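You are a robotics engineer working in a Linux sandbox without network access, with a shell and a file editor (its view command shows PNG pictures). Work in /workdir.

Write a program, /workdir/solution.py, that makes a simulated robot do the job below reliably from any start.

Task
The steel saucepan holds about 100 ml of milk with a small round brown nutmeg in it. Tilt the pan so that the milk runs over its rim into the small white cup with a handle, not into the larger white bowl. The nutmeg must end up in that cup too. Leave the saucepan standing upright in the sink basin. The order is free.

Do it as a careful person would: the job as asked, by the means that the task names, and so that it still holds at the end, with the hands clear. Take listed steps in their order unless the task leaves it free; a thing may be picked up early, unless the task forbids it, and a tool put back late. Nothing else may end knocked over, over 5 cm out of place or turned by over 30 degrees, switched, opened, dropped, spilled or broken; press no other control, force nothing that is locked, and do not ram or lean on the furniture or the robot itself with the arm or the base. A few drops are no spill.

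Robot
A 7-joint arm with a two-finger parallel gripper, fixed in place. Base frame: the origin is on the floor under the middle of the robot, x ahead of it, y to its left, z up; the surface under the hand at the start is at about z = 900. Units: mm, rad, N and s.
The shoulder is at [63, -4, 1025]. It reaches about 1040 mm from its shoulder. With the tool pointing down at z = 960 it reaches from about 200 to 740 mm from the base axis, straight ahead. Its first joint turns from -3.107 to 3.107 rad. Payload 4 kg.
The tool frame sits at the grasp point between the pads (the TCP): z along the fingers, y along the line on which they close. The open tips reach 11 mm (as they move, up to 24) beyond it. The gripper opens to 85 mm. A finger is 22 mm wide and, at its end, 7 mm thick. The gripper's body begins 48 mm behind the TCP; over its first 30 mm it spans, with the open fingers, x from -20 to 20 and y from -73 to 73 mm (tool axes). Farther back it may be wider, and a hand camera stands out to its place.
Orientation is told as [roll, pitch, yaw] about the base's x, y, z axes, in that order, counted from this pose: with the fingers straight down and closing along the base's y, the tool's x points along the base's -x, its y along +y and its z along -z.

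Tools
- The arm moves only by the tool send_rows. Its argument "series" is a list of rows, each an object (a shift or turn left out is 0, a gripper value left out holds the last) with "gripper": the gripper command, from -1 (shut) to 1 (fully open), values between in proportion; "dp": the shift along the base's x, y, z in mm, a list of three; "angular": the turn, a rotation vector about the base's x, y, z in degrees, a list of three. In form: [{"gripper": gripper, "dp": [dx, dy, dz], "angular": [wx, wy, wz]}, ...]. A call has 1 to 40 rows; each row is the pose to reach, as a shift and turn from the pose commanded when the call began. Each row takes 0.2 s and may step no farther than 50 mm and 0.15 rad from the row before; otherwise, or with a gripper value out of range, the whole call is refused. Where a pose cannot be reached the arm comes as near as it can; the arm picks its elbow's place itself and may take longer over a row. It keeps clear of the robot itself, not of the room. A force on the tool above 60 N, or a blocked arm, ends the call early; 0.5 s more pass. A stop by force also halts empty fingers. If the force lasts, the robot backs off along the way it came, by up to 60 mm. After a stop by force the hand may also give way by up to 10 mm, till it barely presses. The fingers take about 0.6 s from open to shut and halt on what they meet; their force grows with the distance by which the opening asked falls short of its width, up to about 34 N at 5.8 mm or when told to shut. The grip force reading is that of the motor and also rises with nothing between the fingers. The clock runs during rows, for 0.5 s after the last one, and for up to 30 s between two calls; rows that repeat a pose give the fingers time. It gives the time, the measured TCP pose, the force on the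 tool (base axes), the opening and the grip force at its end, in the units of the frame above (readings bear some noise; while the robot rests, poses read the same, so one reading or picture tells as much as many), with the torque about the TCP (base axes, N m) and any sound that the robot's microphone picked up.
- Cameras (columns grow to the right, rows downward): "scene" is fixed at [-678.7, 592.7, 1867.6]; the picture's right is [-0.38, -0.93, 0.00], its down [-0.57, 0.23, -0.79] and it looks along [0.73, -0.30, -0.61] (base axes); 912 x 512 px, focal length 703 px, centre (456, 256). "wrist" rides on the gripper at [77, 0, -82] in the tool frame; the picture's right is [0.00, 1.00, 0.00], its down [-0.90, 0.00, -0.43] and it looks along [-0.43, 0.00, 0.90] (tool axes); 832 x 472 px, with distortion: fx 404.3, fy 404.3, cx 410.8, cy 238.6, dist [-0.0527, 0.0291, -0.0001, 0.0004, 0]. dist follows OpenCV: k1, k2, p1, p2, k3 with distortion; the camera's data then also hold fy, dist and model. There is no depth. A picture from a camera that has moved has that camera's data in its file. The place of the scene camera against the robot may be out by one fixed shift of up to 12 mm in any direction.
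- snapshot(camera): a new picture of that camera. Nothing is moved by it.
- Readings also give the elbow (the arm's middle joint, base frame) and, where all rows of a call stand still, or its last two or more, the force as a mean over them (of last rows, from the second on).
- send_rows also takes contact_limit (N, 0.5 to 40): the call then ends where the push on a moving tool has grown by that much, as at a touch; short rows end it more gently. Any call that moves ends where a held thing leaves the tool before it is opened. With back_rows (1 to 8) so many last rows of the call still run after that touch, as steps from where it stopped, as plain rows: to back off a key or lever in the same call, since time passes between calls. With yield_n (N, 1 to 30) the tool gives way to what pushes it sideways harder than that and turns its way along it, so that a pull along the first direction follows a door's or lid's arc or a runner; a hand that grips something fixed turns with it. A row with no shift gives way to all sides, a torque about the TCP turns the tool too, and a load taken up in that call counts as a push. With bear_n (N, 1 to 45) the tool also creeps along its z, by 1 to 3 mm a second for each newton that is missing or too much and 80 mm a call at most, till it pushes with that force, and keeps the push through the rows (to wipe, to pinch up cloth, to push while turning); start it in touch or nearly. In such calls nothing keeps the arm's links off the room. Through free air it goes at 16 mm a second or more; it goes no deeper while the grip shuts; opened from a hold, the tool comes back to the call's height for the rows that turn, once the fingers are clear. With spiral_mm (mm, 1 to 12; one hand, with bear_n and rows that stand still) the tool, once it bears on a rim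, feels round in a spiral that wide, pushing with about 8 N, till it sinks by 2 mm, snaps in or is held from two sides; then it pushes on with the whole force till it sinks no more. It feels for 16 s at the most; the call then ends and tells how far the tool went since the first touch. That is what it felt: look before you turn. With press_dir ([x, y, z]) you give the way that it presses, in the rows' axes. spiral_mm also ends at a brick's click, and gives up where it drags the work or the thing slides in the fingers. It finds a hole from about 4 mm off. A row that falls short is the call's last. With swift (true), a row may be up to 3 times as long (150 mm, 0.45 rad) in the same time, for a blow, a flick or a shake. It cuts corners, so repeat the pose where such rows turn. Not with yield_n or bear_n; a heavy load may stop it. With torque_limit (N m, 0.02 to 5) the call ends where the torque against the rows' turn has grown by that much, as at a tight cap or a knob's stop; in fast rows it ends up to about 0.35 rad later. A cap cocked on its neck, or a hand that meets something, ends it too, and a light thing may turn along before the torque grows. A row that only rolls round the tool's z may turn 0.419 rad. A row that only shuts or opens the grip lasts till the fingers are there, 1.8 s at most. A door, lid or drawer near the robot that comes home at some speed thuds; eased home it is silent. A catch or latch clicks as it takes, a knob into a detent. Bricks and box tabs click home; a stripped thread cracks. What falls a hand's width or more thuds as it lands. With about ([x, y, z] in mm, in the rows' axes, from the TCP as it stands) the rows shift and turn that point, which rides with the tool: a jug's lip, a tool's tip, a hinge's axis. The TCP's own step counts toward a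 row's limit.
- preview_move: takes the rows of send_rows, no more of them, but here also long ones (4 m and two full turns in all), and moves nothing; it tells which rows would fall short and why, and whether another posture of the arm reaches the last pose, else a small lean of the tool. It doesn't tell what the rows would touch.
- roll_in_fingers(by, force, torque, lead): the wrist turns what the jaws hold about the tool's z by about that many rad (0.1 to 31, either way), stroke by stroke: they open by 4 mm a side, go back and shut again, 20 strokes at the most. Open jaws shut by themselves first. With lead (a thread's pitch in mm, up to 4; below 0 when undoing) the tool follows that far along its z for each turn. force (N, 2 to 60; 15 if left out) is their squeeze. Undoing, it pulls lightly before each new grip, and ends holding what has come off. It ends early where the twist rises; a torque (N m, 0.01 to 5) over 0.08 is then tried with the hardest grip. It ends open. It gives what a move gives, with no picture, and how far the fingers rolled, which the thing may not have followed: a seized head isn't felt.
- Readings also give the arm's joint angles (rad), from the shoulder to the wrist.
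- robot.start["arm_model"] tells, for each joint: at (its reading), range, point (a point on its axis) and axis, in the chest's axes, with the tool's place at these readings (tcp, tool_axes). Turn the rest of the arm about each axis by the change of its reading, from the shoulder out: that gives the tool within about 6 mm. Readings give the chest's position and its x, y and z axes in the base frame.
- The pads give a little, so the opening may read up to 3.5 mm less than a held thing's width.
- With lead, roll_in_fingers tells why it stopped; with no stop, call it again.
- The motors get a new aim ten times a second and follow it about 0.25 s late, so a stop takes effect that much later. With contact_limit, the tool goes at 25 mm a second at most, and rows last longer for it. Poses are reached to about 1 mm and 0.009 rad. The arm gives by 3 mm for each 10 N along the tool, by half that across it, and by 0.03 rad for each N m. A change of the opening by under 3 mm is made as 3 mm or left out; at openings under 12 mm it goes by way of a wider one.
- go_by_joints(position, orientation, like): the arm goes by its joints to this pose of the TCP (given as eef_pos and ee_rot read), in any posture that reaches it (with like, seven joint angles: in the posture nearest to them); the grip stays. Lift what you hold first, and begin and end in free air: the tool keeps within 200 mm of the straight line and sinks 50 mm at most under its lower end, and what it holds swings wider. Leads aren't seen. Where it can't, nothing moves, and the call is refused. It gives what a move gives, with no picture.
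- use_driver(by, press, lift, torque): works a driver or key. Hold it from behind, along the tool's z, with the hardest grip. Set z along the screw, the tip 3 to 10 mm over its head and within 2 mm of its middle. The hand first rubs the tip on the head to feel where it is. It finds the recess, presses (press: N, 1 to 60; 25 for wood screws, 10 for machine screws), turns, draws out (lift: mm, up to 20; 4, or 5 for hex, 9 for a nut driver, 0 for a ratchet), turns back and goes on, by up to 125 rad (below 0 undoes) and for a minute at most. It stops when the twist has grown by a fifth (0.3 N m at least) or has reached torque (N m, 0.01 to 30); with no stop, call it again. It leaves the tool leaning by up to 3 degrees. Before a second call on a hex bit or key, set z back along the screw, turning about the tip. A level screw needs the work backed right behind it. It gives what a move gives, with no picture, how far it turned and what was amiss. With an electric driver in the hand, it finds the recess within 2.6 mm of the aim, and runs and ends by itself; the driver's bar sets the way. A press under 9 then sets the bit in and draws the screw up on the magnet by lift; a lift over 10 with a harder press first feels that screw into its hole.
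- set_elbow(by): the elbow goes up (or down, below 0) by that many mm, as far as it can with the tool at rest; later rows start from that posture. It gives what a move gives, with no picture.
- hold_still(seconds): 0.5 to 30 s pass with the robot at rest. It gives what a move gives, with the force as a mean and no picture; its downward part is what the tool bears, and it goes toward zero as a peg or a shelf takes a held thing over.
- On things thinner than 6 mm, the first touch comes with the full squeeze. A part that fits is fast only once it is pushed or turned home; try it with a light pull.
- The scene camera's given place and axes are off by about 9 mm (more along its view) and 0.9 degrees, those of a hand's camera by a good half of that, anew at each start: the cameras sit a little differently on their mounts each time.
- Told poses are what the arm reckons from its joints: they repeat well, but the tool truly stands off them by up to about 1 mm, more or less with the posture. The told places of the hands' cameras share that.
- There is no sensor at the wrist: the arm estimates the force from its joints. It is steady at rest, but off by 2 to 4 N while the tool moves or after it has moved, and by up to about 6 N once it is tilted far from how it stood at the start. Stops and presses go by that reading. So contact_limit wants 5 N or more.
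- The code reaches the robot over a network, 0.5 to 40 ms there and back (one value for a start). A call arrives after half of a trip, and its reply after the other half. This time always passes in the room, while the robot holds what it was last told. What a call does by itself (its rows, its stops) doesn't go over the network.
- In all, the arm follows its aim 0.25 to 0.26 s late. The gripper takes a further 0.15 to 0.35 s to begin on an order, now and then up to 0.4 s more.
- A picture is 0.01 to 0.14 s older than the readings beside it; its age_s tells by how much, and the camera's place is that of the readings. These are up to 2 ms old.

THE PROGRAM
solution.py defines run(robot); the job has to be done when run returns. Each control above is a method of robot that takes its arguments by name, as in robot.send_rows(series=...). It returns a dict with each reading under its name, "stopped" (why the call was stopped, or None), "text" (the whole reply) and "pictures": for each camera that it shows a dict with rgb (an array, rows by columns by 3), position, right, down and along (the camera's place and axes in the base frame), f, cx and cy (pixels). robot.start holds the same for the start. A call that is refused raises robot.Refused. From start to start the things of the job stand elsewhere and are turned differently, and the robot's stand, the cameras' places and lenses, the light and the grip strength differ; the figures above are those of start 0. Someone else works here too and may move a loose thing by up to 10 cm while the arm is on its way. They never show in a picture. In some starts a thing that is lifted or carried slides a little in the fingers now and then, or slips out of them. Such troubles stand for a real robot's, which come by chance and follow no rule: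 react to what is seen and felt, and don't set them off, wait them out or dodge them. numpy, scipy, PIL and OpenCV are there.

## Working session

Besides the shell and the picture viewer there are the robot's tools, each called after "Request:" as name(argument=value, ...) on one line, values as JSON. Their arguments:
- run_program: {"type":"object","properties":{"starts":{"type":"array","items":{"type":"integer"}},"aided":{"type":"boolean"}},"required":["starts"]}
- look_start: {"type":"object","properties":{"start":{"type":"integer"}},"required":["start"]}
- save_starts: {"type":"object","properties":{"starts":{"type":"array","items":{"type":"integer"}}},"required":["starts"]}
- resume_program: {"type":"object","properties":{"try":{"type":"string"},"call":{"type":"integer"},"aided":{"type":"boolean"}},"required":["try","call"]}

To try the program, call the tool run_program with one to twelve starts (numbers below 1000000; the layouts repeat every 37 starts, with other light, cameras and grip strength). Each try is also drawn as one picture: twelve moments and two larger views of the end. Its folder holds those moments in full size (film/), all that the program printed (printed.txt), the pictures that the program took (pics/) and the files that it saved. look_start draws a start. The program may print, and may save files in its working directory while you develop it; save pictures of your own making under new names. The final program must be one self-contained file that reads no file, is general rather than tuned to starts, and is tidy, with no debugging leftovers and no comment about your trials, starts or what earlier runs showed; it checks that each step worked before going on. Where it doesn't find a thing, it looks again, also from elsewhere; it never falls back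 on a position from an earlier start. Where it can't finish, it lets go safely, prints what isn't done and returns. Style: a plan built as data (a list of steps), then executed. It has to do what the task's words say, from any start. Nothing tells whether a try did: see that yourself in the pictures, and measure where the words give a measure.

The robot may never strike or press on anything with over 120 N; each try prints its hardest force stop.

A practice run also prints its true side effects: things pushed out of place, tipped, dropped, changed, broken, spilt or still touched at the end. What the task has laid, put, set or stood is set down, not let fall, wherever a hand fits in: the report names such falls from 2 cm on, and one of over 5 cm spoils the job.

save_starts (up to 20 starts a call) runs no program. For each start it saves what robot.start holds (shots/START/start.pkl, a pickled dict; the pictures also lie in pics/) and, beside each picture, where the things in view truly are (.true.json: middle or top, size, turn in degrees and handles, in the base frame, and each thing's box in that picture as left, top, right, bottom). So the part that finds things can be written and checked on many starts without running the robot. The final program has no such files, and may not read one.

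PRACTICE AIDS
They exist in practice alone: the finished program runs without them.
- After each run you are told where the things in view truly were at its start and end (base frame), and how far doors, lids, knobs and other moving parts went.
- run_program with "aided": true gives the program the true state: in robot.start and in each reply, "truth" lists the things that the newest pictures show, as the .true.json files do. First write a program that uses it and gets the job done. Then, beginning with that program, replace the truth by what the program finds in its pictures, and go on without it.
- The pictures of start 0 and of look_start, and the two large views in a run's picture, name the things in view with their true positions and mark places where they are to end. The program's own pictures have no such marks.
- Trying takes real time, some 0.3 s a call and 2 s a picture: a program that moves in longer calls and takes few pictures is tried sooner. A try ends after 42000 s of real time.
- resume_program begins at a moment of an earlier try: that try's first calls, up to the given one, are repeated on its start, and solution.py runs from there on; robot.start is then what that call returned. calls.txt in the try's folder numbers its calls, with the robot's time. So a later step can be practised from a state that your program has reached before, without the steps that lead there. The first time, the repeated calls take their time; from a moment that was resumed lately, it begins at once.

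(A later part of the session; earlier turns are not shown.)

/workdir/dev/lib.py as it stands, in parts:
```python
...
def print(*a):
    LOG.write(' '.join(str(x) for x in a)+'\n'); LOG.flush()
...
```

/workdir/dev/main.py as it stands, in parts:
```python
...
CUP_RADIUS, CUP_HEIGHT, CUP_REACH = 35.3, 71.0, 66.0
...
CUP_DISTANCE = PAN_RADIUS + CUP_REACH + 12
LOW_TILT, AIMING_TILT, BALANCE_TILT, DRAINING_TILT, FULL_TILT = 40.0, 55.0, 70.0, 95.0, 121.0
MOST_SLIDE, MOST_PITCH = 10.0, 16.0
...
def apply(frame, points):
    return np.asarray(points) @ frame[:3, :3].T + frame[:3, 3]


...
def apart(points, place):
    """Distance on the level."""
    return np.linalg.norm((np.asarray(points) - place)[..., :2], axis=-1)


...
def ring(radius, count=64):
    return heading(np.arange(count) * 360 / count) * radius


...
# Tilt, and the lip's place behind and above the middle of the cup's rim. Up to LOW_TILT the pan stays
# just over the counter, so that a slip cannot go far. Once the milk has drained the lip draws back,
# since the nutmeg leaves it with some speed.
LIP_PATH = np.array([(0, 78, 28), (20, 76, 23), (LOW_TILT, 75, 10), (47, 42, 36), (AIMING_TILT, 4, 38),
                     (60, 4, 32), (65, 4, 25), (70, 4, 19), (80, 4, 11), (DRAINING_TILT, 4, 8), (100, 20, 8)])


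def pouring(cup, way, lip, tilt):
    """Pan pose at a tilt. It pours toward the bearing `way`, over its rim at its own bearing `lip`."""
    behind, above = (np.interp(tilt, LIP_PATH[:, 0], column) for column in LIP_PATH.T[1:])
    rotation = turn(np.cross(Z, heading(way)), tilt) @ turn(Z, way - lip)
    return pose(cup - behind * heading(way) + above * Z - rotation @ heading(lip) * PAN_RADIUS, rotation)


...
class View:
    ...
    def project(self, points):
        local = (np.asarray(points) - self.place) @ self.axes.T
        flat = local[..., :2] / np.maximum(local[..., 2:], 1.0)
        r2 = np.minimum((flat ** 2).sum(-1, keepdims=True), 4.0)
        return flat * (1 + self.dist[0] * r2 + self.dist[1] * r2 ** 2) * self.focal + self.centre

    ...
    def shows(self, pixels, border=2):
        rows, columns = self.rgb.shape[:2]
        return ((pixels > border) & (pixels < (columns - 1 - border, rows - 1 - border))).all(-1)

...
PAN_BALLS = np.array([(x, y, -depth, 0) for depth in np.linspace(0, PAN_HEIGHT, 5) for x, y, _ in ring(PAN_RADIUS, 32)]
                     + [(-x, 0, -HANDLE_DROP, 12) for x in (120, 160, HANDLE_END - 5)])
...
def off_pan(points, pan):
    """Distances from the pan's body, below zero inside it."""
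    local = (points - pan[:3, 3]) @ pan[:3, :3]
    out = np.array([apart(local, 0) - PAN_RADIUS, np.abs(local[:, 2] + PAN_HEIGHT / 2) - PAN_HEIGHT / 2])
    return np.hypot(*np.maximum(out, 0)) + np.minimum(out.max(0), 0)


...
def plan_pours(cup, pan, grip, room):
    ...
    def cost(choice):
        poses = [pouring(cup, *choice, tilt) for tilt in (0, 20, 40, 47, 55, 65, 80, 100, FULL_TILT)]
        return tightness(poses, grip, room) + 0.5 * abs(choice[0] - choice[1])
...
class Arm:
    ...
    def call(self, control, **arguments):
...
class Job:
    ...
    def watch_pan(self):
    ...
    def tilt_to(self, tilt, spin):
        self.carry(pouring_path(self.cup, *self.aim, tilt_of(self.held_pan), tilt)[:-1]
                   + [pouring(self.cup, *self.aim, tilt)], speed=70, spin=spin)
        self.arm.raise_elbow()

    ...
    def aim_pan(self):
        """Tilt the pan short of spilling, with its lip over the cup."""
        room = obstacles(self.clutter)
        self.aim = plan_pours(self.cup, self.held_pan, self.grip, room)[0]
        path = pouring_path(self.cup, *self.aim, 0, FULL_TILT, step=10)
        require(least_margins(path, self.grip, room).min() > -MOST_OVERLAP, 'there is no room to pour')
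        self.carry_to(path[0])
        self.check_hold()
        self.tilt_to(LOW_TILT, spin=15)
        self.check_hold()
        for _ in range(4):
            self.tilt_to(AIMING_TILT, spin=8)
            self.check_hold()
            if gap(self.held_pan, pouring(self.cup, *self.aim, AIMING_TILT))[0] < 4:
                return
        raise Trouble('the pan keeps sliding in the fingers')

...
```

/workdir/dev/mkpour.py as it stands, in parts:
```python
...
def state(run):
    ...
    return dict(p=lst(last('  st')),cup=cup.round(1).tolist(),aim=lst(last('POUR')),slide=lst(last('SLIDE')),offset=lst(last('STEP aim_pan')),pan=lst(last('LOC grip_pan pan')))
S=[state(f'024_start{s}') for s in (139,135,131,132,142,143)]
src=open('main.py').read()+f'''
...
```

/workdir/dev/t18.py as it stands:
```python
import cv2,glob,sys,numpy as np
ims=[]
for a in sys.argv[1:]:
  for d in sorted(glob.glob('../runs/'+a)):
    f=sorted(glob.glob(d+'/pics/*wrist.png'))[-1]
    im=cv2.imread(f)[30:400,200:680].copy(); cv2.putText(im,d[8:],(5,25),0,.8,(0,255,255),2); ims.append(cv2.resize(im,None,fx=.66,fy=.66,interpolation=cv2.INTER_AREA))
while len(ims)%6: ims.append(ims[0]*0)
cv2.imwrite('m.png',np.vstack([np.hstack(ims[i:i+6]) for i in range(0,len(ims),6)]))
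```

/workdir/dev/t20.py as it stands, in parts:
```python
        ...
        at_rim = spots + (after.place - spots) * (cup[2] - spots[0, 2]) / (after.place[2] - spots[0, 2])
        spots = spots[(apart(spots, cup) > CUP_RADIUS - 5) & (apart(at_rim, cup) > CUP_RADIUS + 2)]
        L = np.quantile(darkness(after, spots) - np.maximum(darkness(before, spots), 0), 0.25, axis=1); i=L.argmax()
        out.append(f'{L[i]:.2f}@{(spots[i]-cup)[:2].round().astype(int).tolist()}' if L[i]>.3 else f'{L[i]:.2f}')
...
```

View /workdir/dev/m.png

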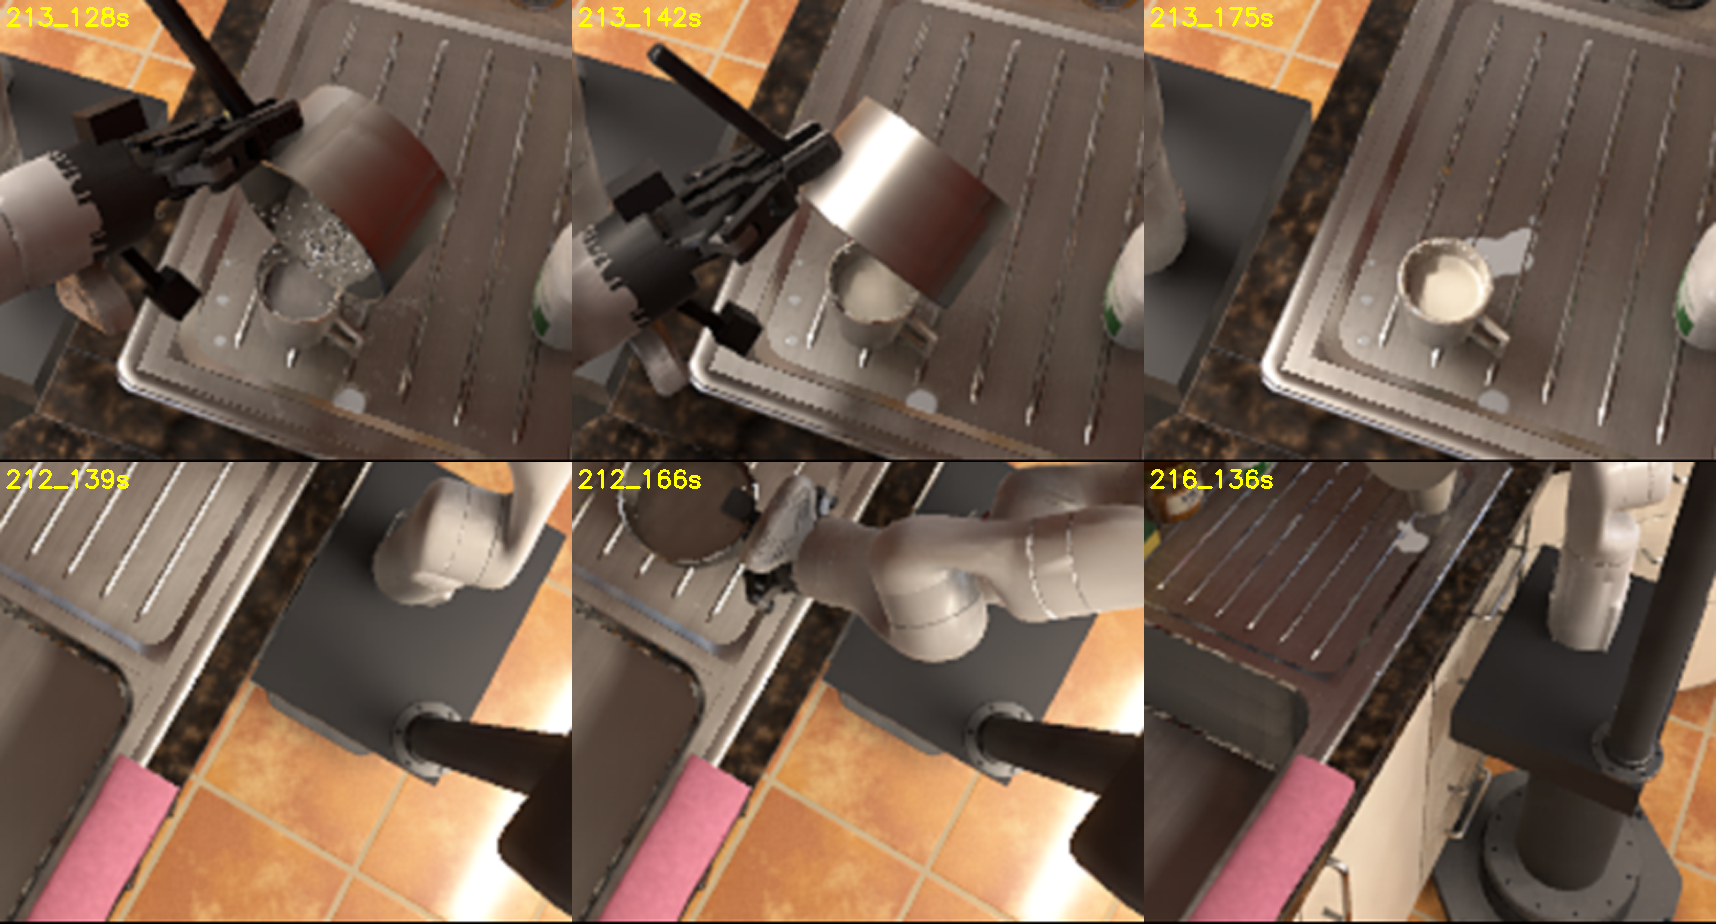

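```bash
cd /workdir/dev && python3 - <<'EOF'
s=open('main.py').read()
a="""    spots = spots[(apart(spots, cup) > CUP_RADIUS - 5) & (apart(at_rim, cup) > CUP_RADIUS + 2)]
"""
b="""    in_the_open = (apart(spots, cup) > CUP_RADIUS - 5) & (apart(at_rim, cup) > CUP_RADIUS + 2)
    spots = spots[in_the_open & before.shows(before.project(spots), border=30)]
"""
assert s.count(a)==1
open('main.py','w').write(s.replace(a,b))
t=open('t20.py').read().replace("(apart(at_rim, cup) > CUP_RADIUS + 2)]","(apart(at_rim, cup) > CUP_RADIUS + 2) & before.shows(before.project(spots), border=30)]")
open('t20.py','w').write(t)
t=open('mkpour.py').read().replace("S=[state(f'024_start{s}') for s in (139,135,131,132,142,143)]","S=[state(f'035_start{s}') for s in (212,213,216)]")
open('mkpour.py','w').write(t)
EOF
python3 t20.py '035_start213' '023*'
cat > vD.py <<'EOF'
LIP_PATH = np.array([(0, 78, 28), (20, 76, 23), (LOW_TILT, 75, 10), (47, 42, 36), (AIMING_TILT, 4, 38),
                     (60, -4, 34), (65, -5, 28), (70, -5, 22), (80, -5, 12), (DRAINING_TILT, 0, 8), (100, 20, 8)])
def variant(job):
    job.tilt_to(95, spin=7.5)
    job.arm.call(job.arm.robot.hold_still, seconds=2)
    job.watch_pan()
EOF
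python3 mkpour.py vD.py
```

```text
023_start10 0.29 [[28.0, -104.0]]
023_start12 0.63@[-75, -45] [[-79.0, -43.0]]
023_start18 0.49@[-12, -85] [[-18.0, -88.0]]
035_start213 0.21 [[-2.0, -7.0]]
035_start212 call 80
035_start213 call 79
035_start216 call 76
```

Request:
resume_program(try="035_start213", call=79)

```text
start 213: the program ran to its end; ended at 155 s after 14 calls; force stops 0; side effects: none; picture: runs/036_start213/film.png
truly, at the start (base frame, mm): saucepan middle [350.0, 180.0, 940.0], turned -180.0 degrees; cup middle [401.0, -58.0, 935.0], turned -23.0 degrees; sink bowl inside top [490.0, 540.0, 732.0], turned -90.0 degrees; nutmeg middle [421.0, 180.0, 913.0], turned -90.0 degrees; pink cloth middle [252.0, 579.0, 908.0], its own corners [[222.0, 760.0, 903.0], [225.0, 402.0, 903.0], [225.0, 401.0, 909.0], [224.0, 754.0, 909.0]], 60% lying open
truly, at the end (base frame, mm): saucepan middle [351.0, 179.0, 940.0], turned 179.0 degrees; cup middle [401.0, -58.0, 935.0], turned -23.0 degrees; sink bowl inside top [490.0, 540.0, 732.0], turned -90.0 degrees; soap dispenser pump middle [590.0, 40.0, 1058.0], slid to -0.0 (shut 0.0, open 13.0); soap dispenser middle [590.0, 30.0, 968.0], turned -90.0 degrees; bowl middle [550.0, -221.0, 949.0], turned -90.0 degrees; lid middle [650.0, 140.0, 984.0], turned -90.0 degrees; honey jar middle [650.0, 140.0, 944.0], turned -90.0 degrees; glass middle [535.0, -320.0, 964.0], turned -90.0 degrees; draining tray middle [610.0, -305.0, 917.0], turned -90.0 degrees; sponge middle [650.0, 250.0, 916.0]
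truly, parts that move: soap dispenser pump slides from 0 (shut) to 13 (open) mm: -0 at the start, -0 to -0 on the way, -0 at the end; cutlery drawer slides from 0 (shut) to 343 (open) mm: 0 at the start, 0 to 0 on the way, 0 at the end; tap spout turns from 0 (shut) to 60 (open) degrees: 0 at the start, 0 to 0 on the way, 0 at the end; tap lever turns from 0 (shut) to 40 (open) degrees: 0 at the start, 0 to 0 on the way, 0 at the end; second drawer slides from 0 (shut) to 343 (open) mm: 0 at the start, 0 to 0 on the way, 0 at the end
```

Request:
resume_program(try="035_start216", call=76)

```text
start 216: the program ran to its end; ended at 158 s after 14 calls; force stops 0; side effects: none; picture: runs/037_start216/film.png
truly, at the start (base frame, mm): saucepan middle [300.0, 230.0, 940.0], turned 180.0 degrees; cup middle [300.0, 9.0, 935.0], turned -56.0 degrees; sink bowl inside top [440.0, 590.0, 732.0], turned -90.0 degrees; nutmeg middle [372.0, 230.0, 913.0], turned -90.0 degrees; soap dispenser pump middle [540.0, 90.0, 1058.0], slid to -0.0 (shut 0.0, open 13.0); soap dispenser middle [540.0, 80.0, 968.0], turned -90.0 degrees; lid middle [600.0, 190.0, 984.0], turned -90.0 degrees; honey jar middle [600.0, 190.0, 944.0], turned -90.0 degrees; bowl middle [500.0, -171.0, 949.0], turned -90.0 degrees; sponge middle [600.0, 300.0, 916.0]; cutlery drawer middle [373.0, 16.0, 767.0], slid to 0.0 (shut 0.0, open 343.0); glass middle [485.0, -270.0, 964.0], turned -90.0 degrees
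truly, at the end (base frame, mm): saucepan middle [301.0, 231.0, 940.0], turned 180.0 degrees; cup middle [300.0, 9.0, 935.0], turned -56.0 degrees; sink bowl inside top [440.0, 590.0, 732.0], turned -90.0 degrees; nutmeg middle [420.0, 253.0, 913.0], turned -166.0 degrees; soap dispenser pump middle [540.0, 90.0, 1058.0], slid to -0.0 (shut 0.0, open 13.0); soap dispenser middle [540.0, 80.0, 968.0], turned -90.0 degrees; cutlery drawer middle [373.0, 16.0, 767.0], slid to 0.0 (shut 0.0, open 343.0); bowl middle [500.0, -171.0, 949.0], turned -90.0 degrees; lid middle [600.0, 190.0, 984.0], turned -90.0 degrees; honey jar middle [600.0, 190.0, 944.0], turned -90.0 degrees; glass middle [485.0, -270.0, 964.0], turned -90.0 degrees
truly, parts that move: soap dispenser pump slides from 0 (shut) to 13 (open) mm: -0 at the start, -0 to -0 on the way, -0 at the end; cutlery drawer slides from 0 (shut) to 343 (open) mm: 0 at the start, 0 to 0 on the way, 0 at the end; tap spout turns from 0 (shut) to 60 (open) degrees: 0 at the start, 0 to 0 on the way, 0 at the end; tap lever turns from 0 (shut) to 40 (open) degrees: 0 at the start, 0 to 0 on the way, 0 at the end; second drawer slides from 0 (shut) to 343 (open) mm: 0 at the start, 0 to 0 on the way, 0 at the end
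```

Request:
resume_program(try="035_start212", call=80)

```text
start 212: the program ran to its end; ended at 160 s after 14 calls; force stops 0; side effects: none; picture: runs/038_start212/film.png
truly, at the start (base frame, mm): saucepan middle [300.0, 130.0, 940.0], turned 180.0 degrees; cup middle [342.0, -125.0, 935.0], turned 175.0 degrees; sink bowl inside top [440.0, 490.0, 732.0], turned -90.0 degrees; nutmeg middle [371.0, 130.0, 913.0], turned -90.0 degrees; soap dispenser pump middle [540.0, -10.0, 1058.0], slid to -0.0 (shut 0.0, open 13.0); soap dispenser middle [540.0, -20.0, 968.0], turned -90.0 degrees; lid middle [600.0, 90.0, 984.0], turned -90.0 degrees; bowl middle [500.0, -271.0, 949.0], turned -90.0 degrees; honey jar middle [600.0, 90.0, 944.0], turned -90.0 degrees; glass middle [485.0, -370.0, 964.0], turned -90.0 degrees
truly, at the end (base frame, mm): saucepan middle [301.0, 128.0, 940.0], turned 179.0 degrees; cup middle [342.0, -125.0, 935.0], turned 175.0 degrees; sink bowl inside top [440.0, 490.0, 732.0], turned -90.0 degrees; nutmeg middle [425.0, 123.0, 913.0], turned -30.0 degrees; soap dispenser pump middle [540.0, -10.0, 1058.0], slid to -0.0 (shut 0.0, open 13.0); soap dispenser middle [540.0, -20.0, 968.0], turned -90.0 degrees; bowl middle [500.0, -271.0, 949.0], turned -90.0 degrees; lid middle [600.0, 90.0, 984.0], turned -90.0 degrees; cutlery drawer middle [373.0, -84.0, 767.0], slid to 0.0 (shut 0.0, open 343.0); glass middle [485.0, -370.0, 964.0], turned -90.0 degrees; honey jar middle [600.0, 90.0, 944.0], turned -90.0 degrees; draining tray middle [560.0, -355.0, 917.0], turned -90.0 degrees
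truly, parts that move: soap dispenser pump slides from 0 (shut) to 13 (open) mm: -0 at the start, -0 to -0 on the way, -0 at the end; tap spout turns from 0 (shut) to 60 (open) degrees: 0 at the start, 0 to 0 on the way, 0 at the end; cutlery drawer slides from 0 (shut) to 343 (open) mm: 0 at the start, 0 to 0 on the way, 0 at the end; tap lever turns from 0 (shut) to 40 (open) degrees: 0 at the start, 0 to 0 on the way, 0 at the end; hob power key slides from 0 (shut) to 2 (open) mm: -0 at the start, -0 to -0 on the way, -0 at the end; hob minus key slides from 0 (shut) to 2 (open) mm: -0 at the start, -0 to -0 on the way, -0 at the end; hob plus key slides from 0 (shut) to 2 (open) mm: -0 at the start, -0 to -0 on the way, -0 at the end; hob one zone key slides from 0 (shut) to 2 (open) mm: -0 at the start, -0 to -0 on the way, -0 at the end
```

```bash
cd /workdir/dev && cp main.py ../solution.py && python3 t18.py '036*' '037*' '038*' && python3 -c "
import cv2; im=cv2.imread('m.png'); cv2.imwrite('m.png',cv2.resize(im[:,:951],None,fx=1.5,fy=1.5))"
```

```text
(no output)
```

View /workdir/dev/m.png

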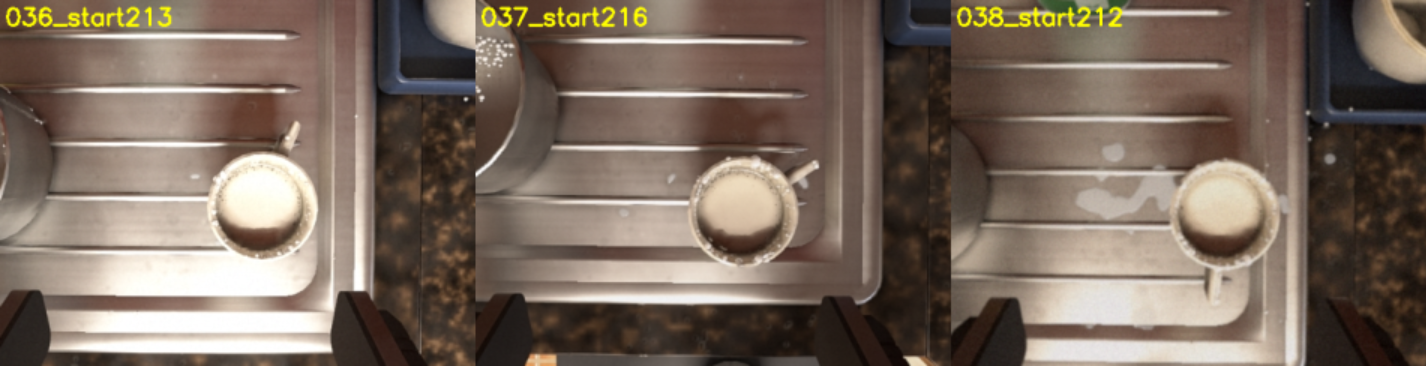

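```bash
cd /workdir/runs && awk '/STEP grip_pan/{c++} c==1' 035_start212/log.txt | grep -E "SLIDE|STEP|POUR|TROUBLE|MOVED|  st" | sed -E 's/ q \[.*//' | head -24 | cut -c1-150; grep -E "MOVED" 035_start212/log.txt; for d in 035* 024*; do echo -n "$d "; grep "SLIDE aim_pan" $d/log.txt | tail -3 | sed -E 's/.*\[([^]]*)\].*/\1/' | awk -F', ' '{printf "(%s %s %s) ",$1,$3,$4}'; echo; done
```

```text
STEP grip_pan 99.0 cpu 0.48 offset [2.9, -3.5, 1.1] cuperr [-0.5, -2.0]
  st 101.0 rows6 [291.2, 128.6, 980.5] [0.002, 0.349, 3.142] F [2.0, -0.2, -5.4] w 21.6
SLIDE lift_pan [0.2, -0.0, -1.5, -0.9, -0.5, 0.2] 0.68
  st 103.0 rows5 [291.1, 129.7, 1004.4] [-0.012, 0.333, 3.136] F [2.0, 1.1, -5.6] w 21.6
SLIDE lift_pan [0.8, -0.0, 0.4, 0.2, -0.4, 0.2] 0.66
STEP lift_pan 103.0 cpu 0.97 offset [2.9, -3.5, 1.1] cuperr [-0.5, -2.0]
  st 106.7 rows12 [336.4, -8.8, 1002.9] [-0.004, 0.352, -2.983] F [1.3, 1.0, -4.7] w 21.6
SLIDE check_cup [0.5, -0.1, 0.6, 0.6, -0.9, 0.4] 0.7
STEP check_cup 106.7 cpu 0.87 offset [2.9, -3.5, 1.1] cuperr [-1.5, -1.4]
POUR [-111.0, 0.0] [213.0, 53.0, 38.0, 44.0, 102.0] 0.79
  st 114.2 rows27 [438.0, 89.7, 978.7] [-0.021, 0.36, 1.213] F [2.9, -0.8, -4.2] w 21.6
SLIDE aim_pan [0.9, 0.4, 2.4, 2.5, 0.8, 1.2] 0.68
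  st 118.4 rows16 [428.6, 65.5, 1064.4] [0.029, -0.306, 1.187] F [0.9, 0.5, -4.6] w 21.6
SLIDE aim_pan [0.8, 0.5, 3.5, 2.5, 0.1, 1.4] 0.73
  st 121.8 rows12 [394.3, -23.4, 1122.2] [0.023, -0.564, 1.19] F [2.4, 0.3, -5.5] w 21.6
SLIDE aim_pan [4.7, 0.5, 2.1, 11.4, 0.2, 1.4] 0.6
  st 124.6 rows9 [394.5, -22.5, 1124.8] [0.021, -0.415, 1.189] F [1.2, 1.0, -5.3] w 21.6
SLIDE aim_pan [4.6, 0.5, 0.3, 10.6, 0.1, 1.3] 0.65
STEP aim_pan 124.6 cpu 3.13 offset [2.9, -3.5, 1.1] cuperr [-1.5, -1.4]
  st 131.6 rows30 [359.0, -118.1, 1137.0] [0.051, -1.124, 1.166] F [2.0, -0.8, -3.9] w 21.6
  st 134.1 ('seconds', 2) [359.1, -118.0, 1137.0] [0.051, -1.124, 1.166] F [2.0, -0.6, -3.9] w 21.6
SLIDE pour_milk [4.0, 0.6, 0.4, 10.4, 0.2, 1.2] 0.71
STEP pour_milk 134.1 cpu 0.7 offset [2.9, -3.5, 1.1] cuperr [-1.5, -1.4]
  st 136.7 rows7 [359.5, -116.4, 1136.5] [0.06, -1.192, 1.164] F [2.2, 0.0, -4.4] w 21.6
MOVED find_pan 180.9 saucepan [429.0, 70.0, 953.0] 68.0 [304.0, 129.0, 940.0] 179.0
MOVED grip_pan 193.9 saucepan [304.0, 129.0, 940.0] 179.0 [397.0, 100.0, 940.0] 177.0
MOVED check_pan 249.3 saucepan [417.0, 483.0, 985.0] -110.0 [418.0, 486.0, 772.0] -110.0
035_start212 (0.8 3.5 2.5) (4.7 2.1 11.4) (4.6 0.3 10.6) 
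035_start213 (1.0 -3.2 -2.2) (0.8 -2.2 -1.8) (0.8 -2.0 -2.2) 
035_start214 (1.7 2.3 2.4) (2.2 3.0 1.6) (0.8 1.3 0.4) 
035_start215 (-0.8 2.1 1.6) (-0.5 -0.9 -0.0) (-0.6 -3.3 -1.7) 
035_start216 (-0.5 3.5 3.2) (-1.4 -0.7 0.1) (-1.2 -0.2 0.2) 
035_start217 (-0.7 -2.5 -1.2) (-0.5 -1.9 -1.0) (0.4 0.0 0.5) 
035_start218 (0.7 2.9 3.0) (0.1 -2.6 -0.7) (1.0 -1.0 0.9) 
035_start219 (2.2 1.9 1.6) (2.2 2.0 0.8) (1.0 -0.7 -1.3) 
035_start220 (0.9 3.5 3.1) (-0.4 -1.6 -0.5) (-0.0 -1.4 -0.1) 
035_start221 (2.2 3.3 2.5) (0.8 -0.0 -0.7) (0.9 0.2 -0.9) 
024_start126 (1.3 -0.3 4.5) (1.4 1.5 5.6) (1.5 1.7 5.9) 
024_start131 (2.1 2.3 2.4) (2.3 3.1 2.5) (1.5 0.5 0.6) 
024_start132 (1.1 1.1 3.7) (3.0 -3.0 6.5) (3.3 -2.7 6.6) 
024_start133 (0.6 1.7 1.8) (0.7 2.5 1.5) (0.9 2.8 1.7) 
024_start134 (1.5 -0.5 8.5) (1.9 1.2 10.1) (1.8 -1.1 8.6) 
024_start135 (0.9 1.4 1.3) (1.2 1.9 0.8) (1.0 2.1 1.2) 
024_start136 (2.1 -0.1 3.0) (2.0 -0.2 2.3) (1.4 0.0 2.2) 
024_start139 (0.0 1.8 4.2) (0.9 -0.5 5.5) (1.3 -3.4 3.1) 
024_start142 (-1.4 1.9 2.0) (-1.1 -0.1 0.9) (-0.5 -0.0 1.3) 
024_start143 (-0.3 3.0 2.7) (0.3 3.4 3.2) (0.0 0.6 1.0) 
```

```bash
cd /workdir/dev && cat > t21.py <<'EOF'
exec(open('main.py').read())
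cup=np.array([0,0,971.])
rim=cup+ring(CUP_RADIUS,72)
handle=np.vstack([cup+np.array([-r,y,-8.]) for r in np.linspace(35,66,8) for y in (-5,5)])
def show(P):
    global LIP_PATH; LIP_PATH=np.array(P,float)
    T=[20,35,40,41,42,43,44,46,48,50,52,55,58,60,63,65,70,75,80,85,90,95,100]
    print('tilt  ',*[f'{t:4d}' for t in T])
    for n,pts in (('rim   ',rim),('handle',handle)):
        print(n,*[f'{off_pan(pts,pouring(cup,0.,0.,t)).min():4.0f}' for t in T])
    print('floor ',*[f'{apply(pouring(cup,0.,0.,t),PAN_BALLS[:,:3])[:,2].min()-900:4.0f}' for t in T])
show(LIP_PATH)
show([(0,78,28),(20,76,23),(40,75,10),(44,45,37),(50,0,48),(55,-3,42),(60,-4,35),(65,-4,28),(70,-4,22),(80,-4,12),(95,0,8),(100,20,8)])
EOF
python3 t21.py
```

```text
tilt     20   35   40   41   42   43   44   46   48   50   52   55   58   60   63   65   70   75   80   85   90   95  100
rim      46   42   41   38   35   33   32   31   28   23   19   13   13   12   11    9    7    6    5    7    9   11   11
handle   20   20   19   18   17   16   16   16   14   10    6    2    3    4    4    4    4    6    8   13   17   19   19
floor    19   19   20   24   29   34   38   48   54   56   59   63   63   63   62   62   63   65   68   74   80   79   79
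tilt     20   35   40   41   42   43   44   46   48   50   52   55   58   60   63   65   70   75   80   85   90   95  100
rim      46   42   41   36   34   33   33   26   19   14   13   12   11   11   10    9    7    6    5    7    9   11   11
handle   20   20   19   18   17   16   16   10    5    5    4    4    4    3    3    3    4    6    8   13   17   19   19
floor    19   19   20   27   35   43   50   56   62   68   67   67   66   66   65   65   66   67   69   75   80   79   79
```

```bash
cd /workdir/dev && cp main.py main_v4.py && cat t2.py | head -40; python3 t2.py 2>&1 | tail -40 | cut -c1-160 > /tmp/before.txt; python3 - <<'EOF'
s=open('main.py').read()
def rep(a,b):
    global s
    assert s.count(a)==1,(s.count(a),a)
    s=s.replace(a,b)
rep("FULL_TILT = 40.0, 55.0, 70.0, 95.0, 121.0","FULL_TILT = 40.0, 50.0, 70.0, 95.0, 121.0")
rep("""# just over the counter, so that a slip cannot go far. Once the milk has drained the lip draws back,
# since the nutmeg leaves it with some speed.
LIP_PATH = np.array([(0, 78, 28), (20, 76, 23), (LOW_TILT, 75, 10), (47, 42, 36), (AIMING_TILT, 4, 38),
                     (60, 4, 32), (65, 4, 25), (70, 4, 19), (80, 4, 11), (DRAINING_TILT, 4, 8), (100, 20, 8)])
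""","""# just over the counter, so that a slip cannot go far. The lip reaches well over the cup for the milk,
# which clings to the wall, and then draws back for the nutmeg, which leaves it with some speed.
LIP_PATH = np.array([(0, 78, 28), (20, 76, 23), (LOW_TILT, 75, 10), (45, 38, 39), (AIMING_TILT, 0, 48), (55, -3, 42),
                     (60, -4, 35), (65, -4, 28), (70, -4, 22), (80, -4, 12), (DRAINING_TILT, 3, 8), (100, 20, 8)])
""")
rep("for tilt in (0, 20, 40, 47, 55, 65, 80, 100, FULL_TILT)]","for tilt in (0, 20, 40, 50, 60, 70, 80, 95, 100, FULL_TILT)]")
rep("self.tilt_to(AIMING_TILT, spin=8)","self.tilt_to(AIMING_TILT, spin=6)")
open('main.py','w').write(s)
EOF
python3 t2.py 2>&1 | tail -40 | cut -c1-160 > /tmp/after.txt; paste -d'\n' /tmp/before.txt /tmp/after.txt | head -8; awk 'length>120{print FILENAME": "FNR": "length}' main.py
```

```text
import pickle,glob,time,json,sys,numpy as np
exec(open('main.py').read())
def load(run,tag): return [pickle.load(open(f,'rb')) for f in sorted(glob.glob(f'/workdir/runs/{run}/snap*_{tag}.pkl'))]
C=pickle.load(open('/tmp/cal.pkl','rb'))
r='009_start16'; pts=standing_things([View(s,pose(s['p'],s['R']),C[r][0]) for s in load(r,'scan')][::-1])-[300,180,0]
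pts=pts[(pts[:,0]>195)|(pts[:,1]<-310)]
def true_clutter(px,py):
    P=[]
    def ell(x,y,a,b,z0,z1):
        for z in np.arange(z0,z1+.1,4): P.append(heading(np.arange(0,360,10.))*[a,b,0]+[x,y,z])
    ell(px+240,py-150,25,39,900,1000); ell(px+240,py-150,16,24,1000,1020); ell(px+240,py-135,13,27,1020,1070); ell(px+300,py-40,45,45,900,990); ell(px+200,py-401,55,55,950,995)
    P.append(grid(np.arange(px+150,px+400,10),np.arange(py-700,py-465,10),[950,975,1000,1024]))
    return cKDTree(np.vstack(P))
def layouts():
    for i in range(37):
        T={}
        for f in glob.glob(f'/workdir/shots/{i}/pics/*.true.json'):
            d=json.load(open(f))
            for t in (d if isinstance(d,list) else d.get('things',d.get('truth'))): T[t['name']]=t
        yield i,T
if __name__=='__main__':
  for i,T in layouts():
    if i==0: print(T.get('soap dispenser'),T.get('soap dispenser pump'),T['saucepan']['centre'])
    if 'cup' not in T or 'saucepan' not in T: print(i,'unknown'); continue
    px,py=T['saucepan']['centre'][:2]; t=T['cup']; cup=np.array(t['centre'])*[1,1,0]+[0,0,971]-15.5*heading(t['yaw'])
    cl=pts+[px,py,0]; room=obstacles(cl); room2=obstacles(np.vstack([cl,cup+ring(51)])); tr=true_clutter(px,py)
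    pan=upright((px+70,py,CARRY_HEIGHT),0); gl=plan_glance(cup,pan,GRIP,room2); aim=plan_pours(cup,gl,GRIP,room)[0]
    M=lambda ps,rm: np.min([margins(p,GRIP,rm) for p in ps],0).clip(-99,99).round().astype(int)
    path=pouring_path(cup,*aim,0,122,5); rt=plan_route(gl,path[0],GRIP,room2)
    print(i,int(px),(cup-[px,py,0])[:2].round().astype(int),'gl',round(bearing(gl[:3,0])),'aim',aim.round().astype(int),M(path,room),'true',M(path,tr)[3],'route',M(rt,room2)[:4],M(rt,tr)[3])
{'name': 'soap dispenser', 'centre': [540.0, 80.0, 968.0], 'size': [78.0, 50.0, 137.0], 'yaw': -90.0, 'tilt': 0, 'foot_top_z': [900.0, 1037.0], 'box': [448, 169
{'name': 'soap dispenser', 'centre': [540.0, 80.0, 968.0], 'size': [78.0, 50.0, 137.0], 'yaw': -90.0, 'tilt': 0, 'foot_top_z': [900.0, 1037.0], 'box': [448, 169
0 300 [  -6 -200] gl 0 aim [-90  15] [99 58 33 99 97] true 99 route [90 99 99 27] 79
0 300 [  -6 -200] gl 0 aim [-90  15] [99 58 33 99 97] true 99 route [90 99 99 27] 79
1 300 [  29 -154] gl 10 aim [-95  15] [99 45 41 99 97] true 99 route [70 99 71 27] 94
1 300 [  29 -154] gl 10 aim [-95  15] [99 45 41 99 97] true 99 route [70 99 71 27] 94
2 350 [ -21 -153] gl 0 aim [-105  -30] [38 99 26 99 81] true 99 route [99 99 99 27] 99
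2 350 [ -21 -153] gl 0 aim [-105  -30] [38 99 26 99 81] true 99 route [99 99 99 27] 99
```

```bash
cd /workdir/dev && diff /tmp/before.txt /tmp/after.txt | grep -E '^[<>]' | awk '{print}' | sort -k2,2n -s | grep -E "^. (16|19|29|21|15|34|18) " ; cut -d'[' -f4 /tmp/after.txt | cut -d']' -f1 | awk 'NF==5{for(i=1;i<=5;i++) if(m[i]==""||$i<m[i]) m[i]=$i} END{print "least margins",m[1],m[2],m[3],m[4],m[5]}'; cp main.py ../solution.py; md5sum ../solution.py
```

```text
< 19 300 [ 150 -239] gl 50 aim [-85 -30] [99 45 12 11 81] true 9 route [63 99 70 11] 20
> 19 300 [ 150 -239] gl 50 aim [-85 -30] [99 45 12 11 81] true 8 route [63 99 70 11] 20
least margins 34 31 12 4 23
55255431b500320a28da25b97bf86d40  ../solution.py
```

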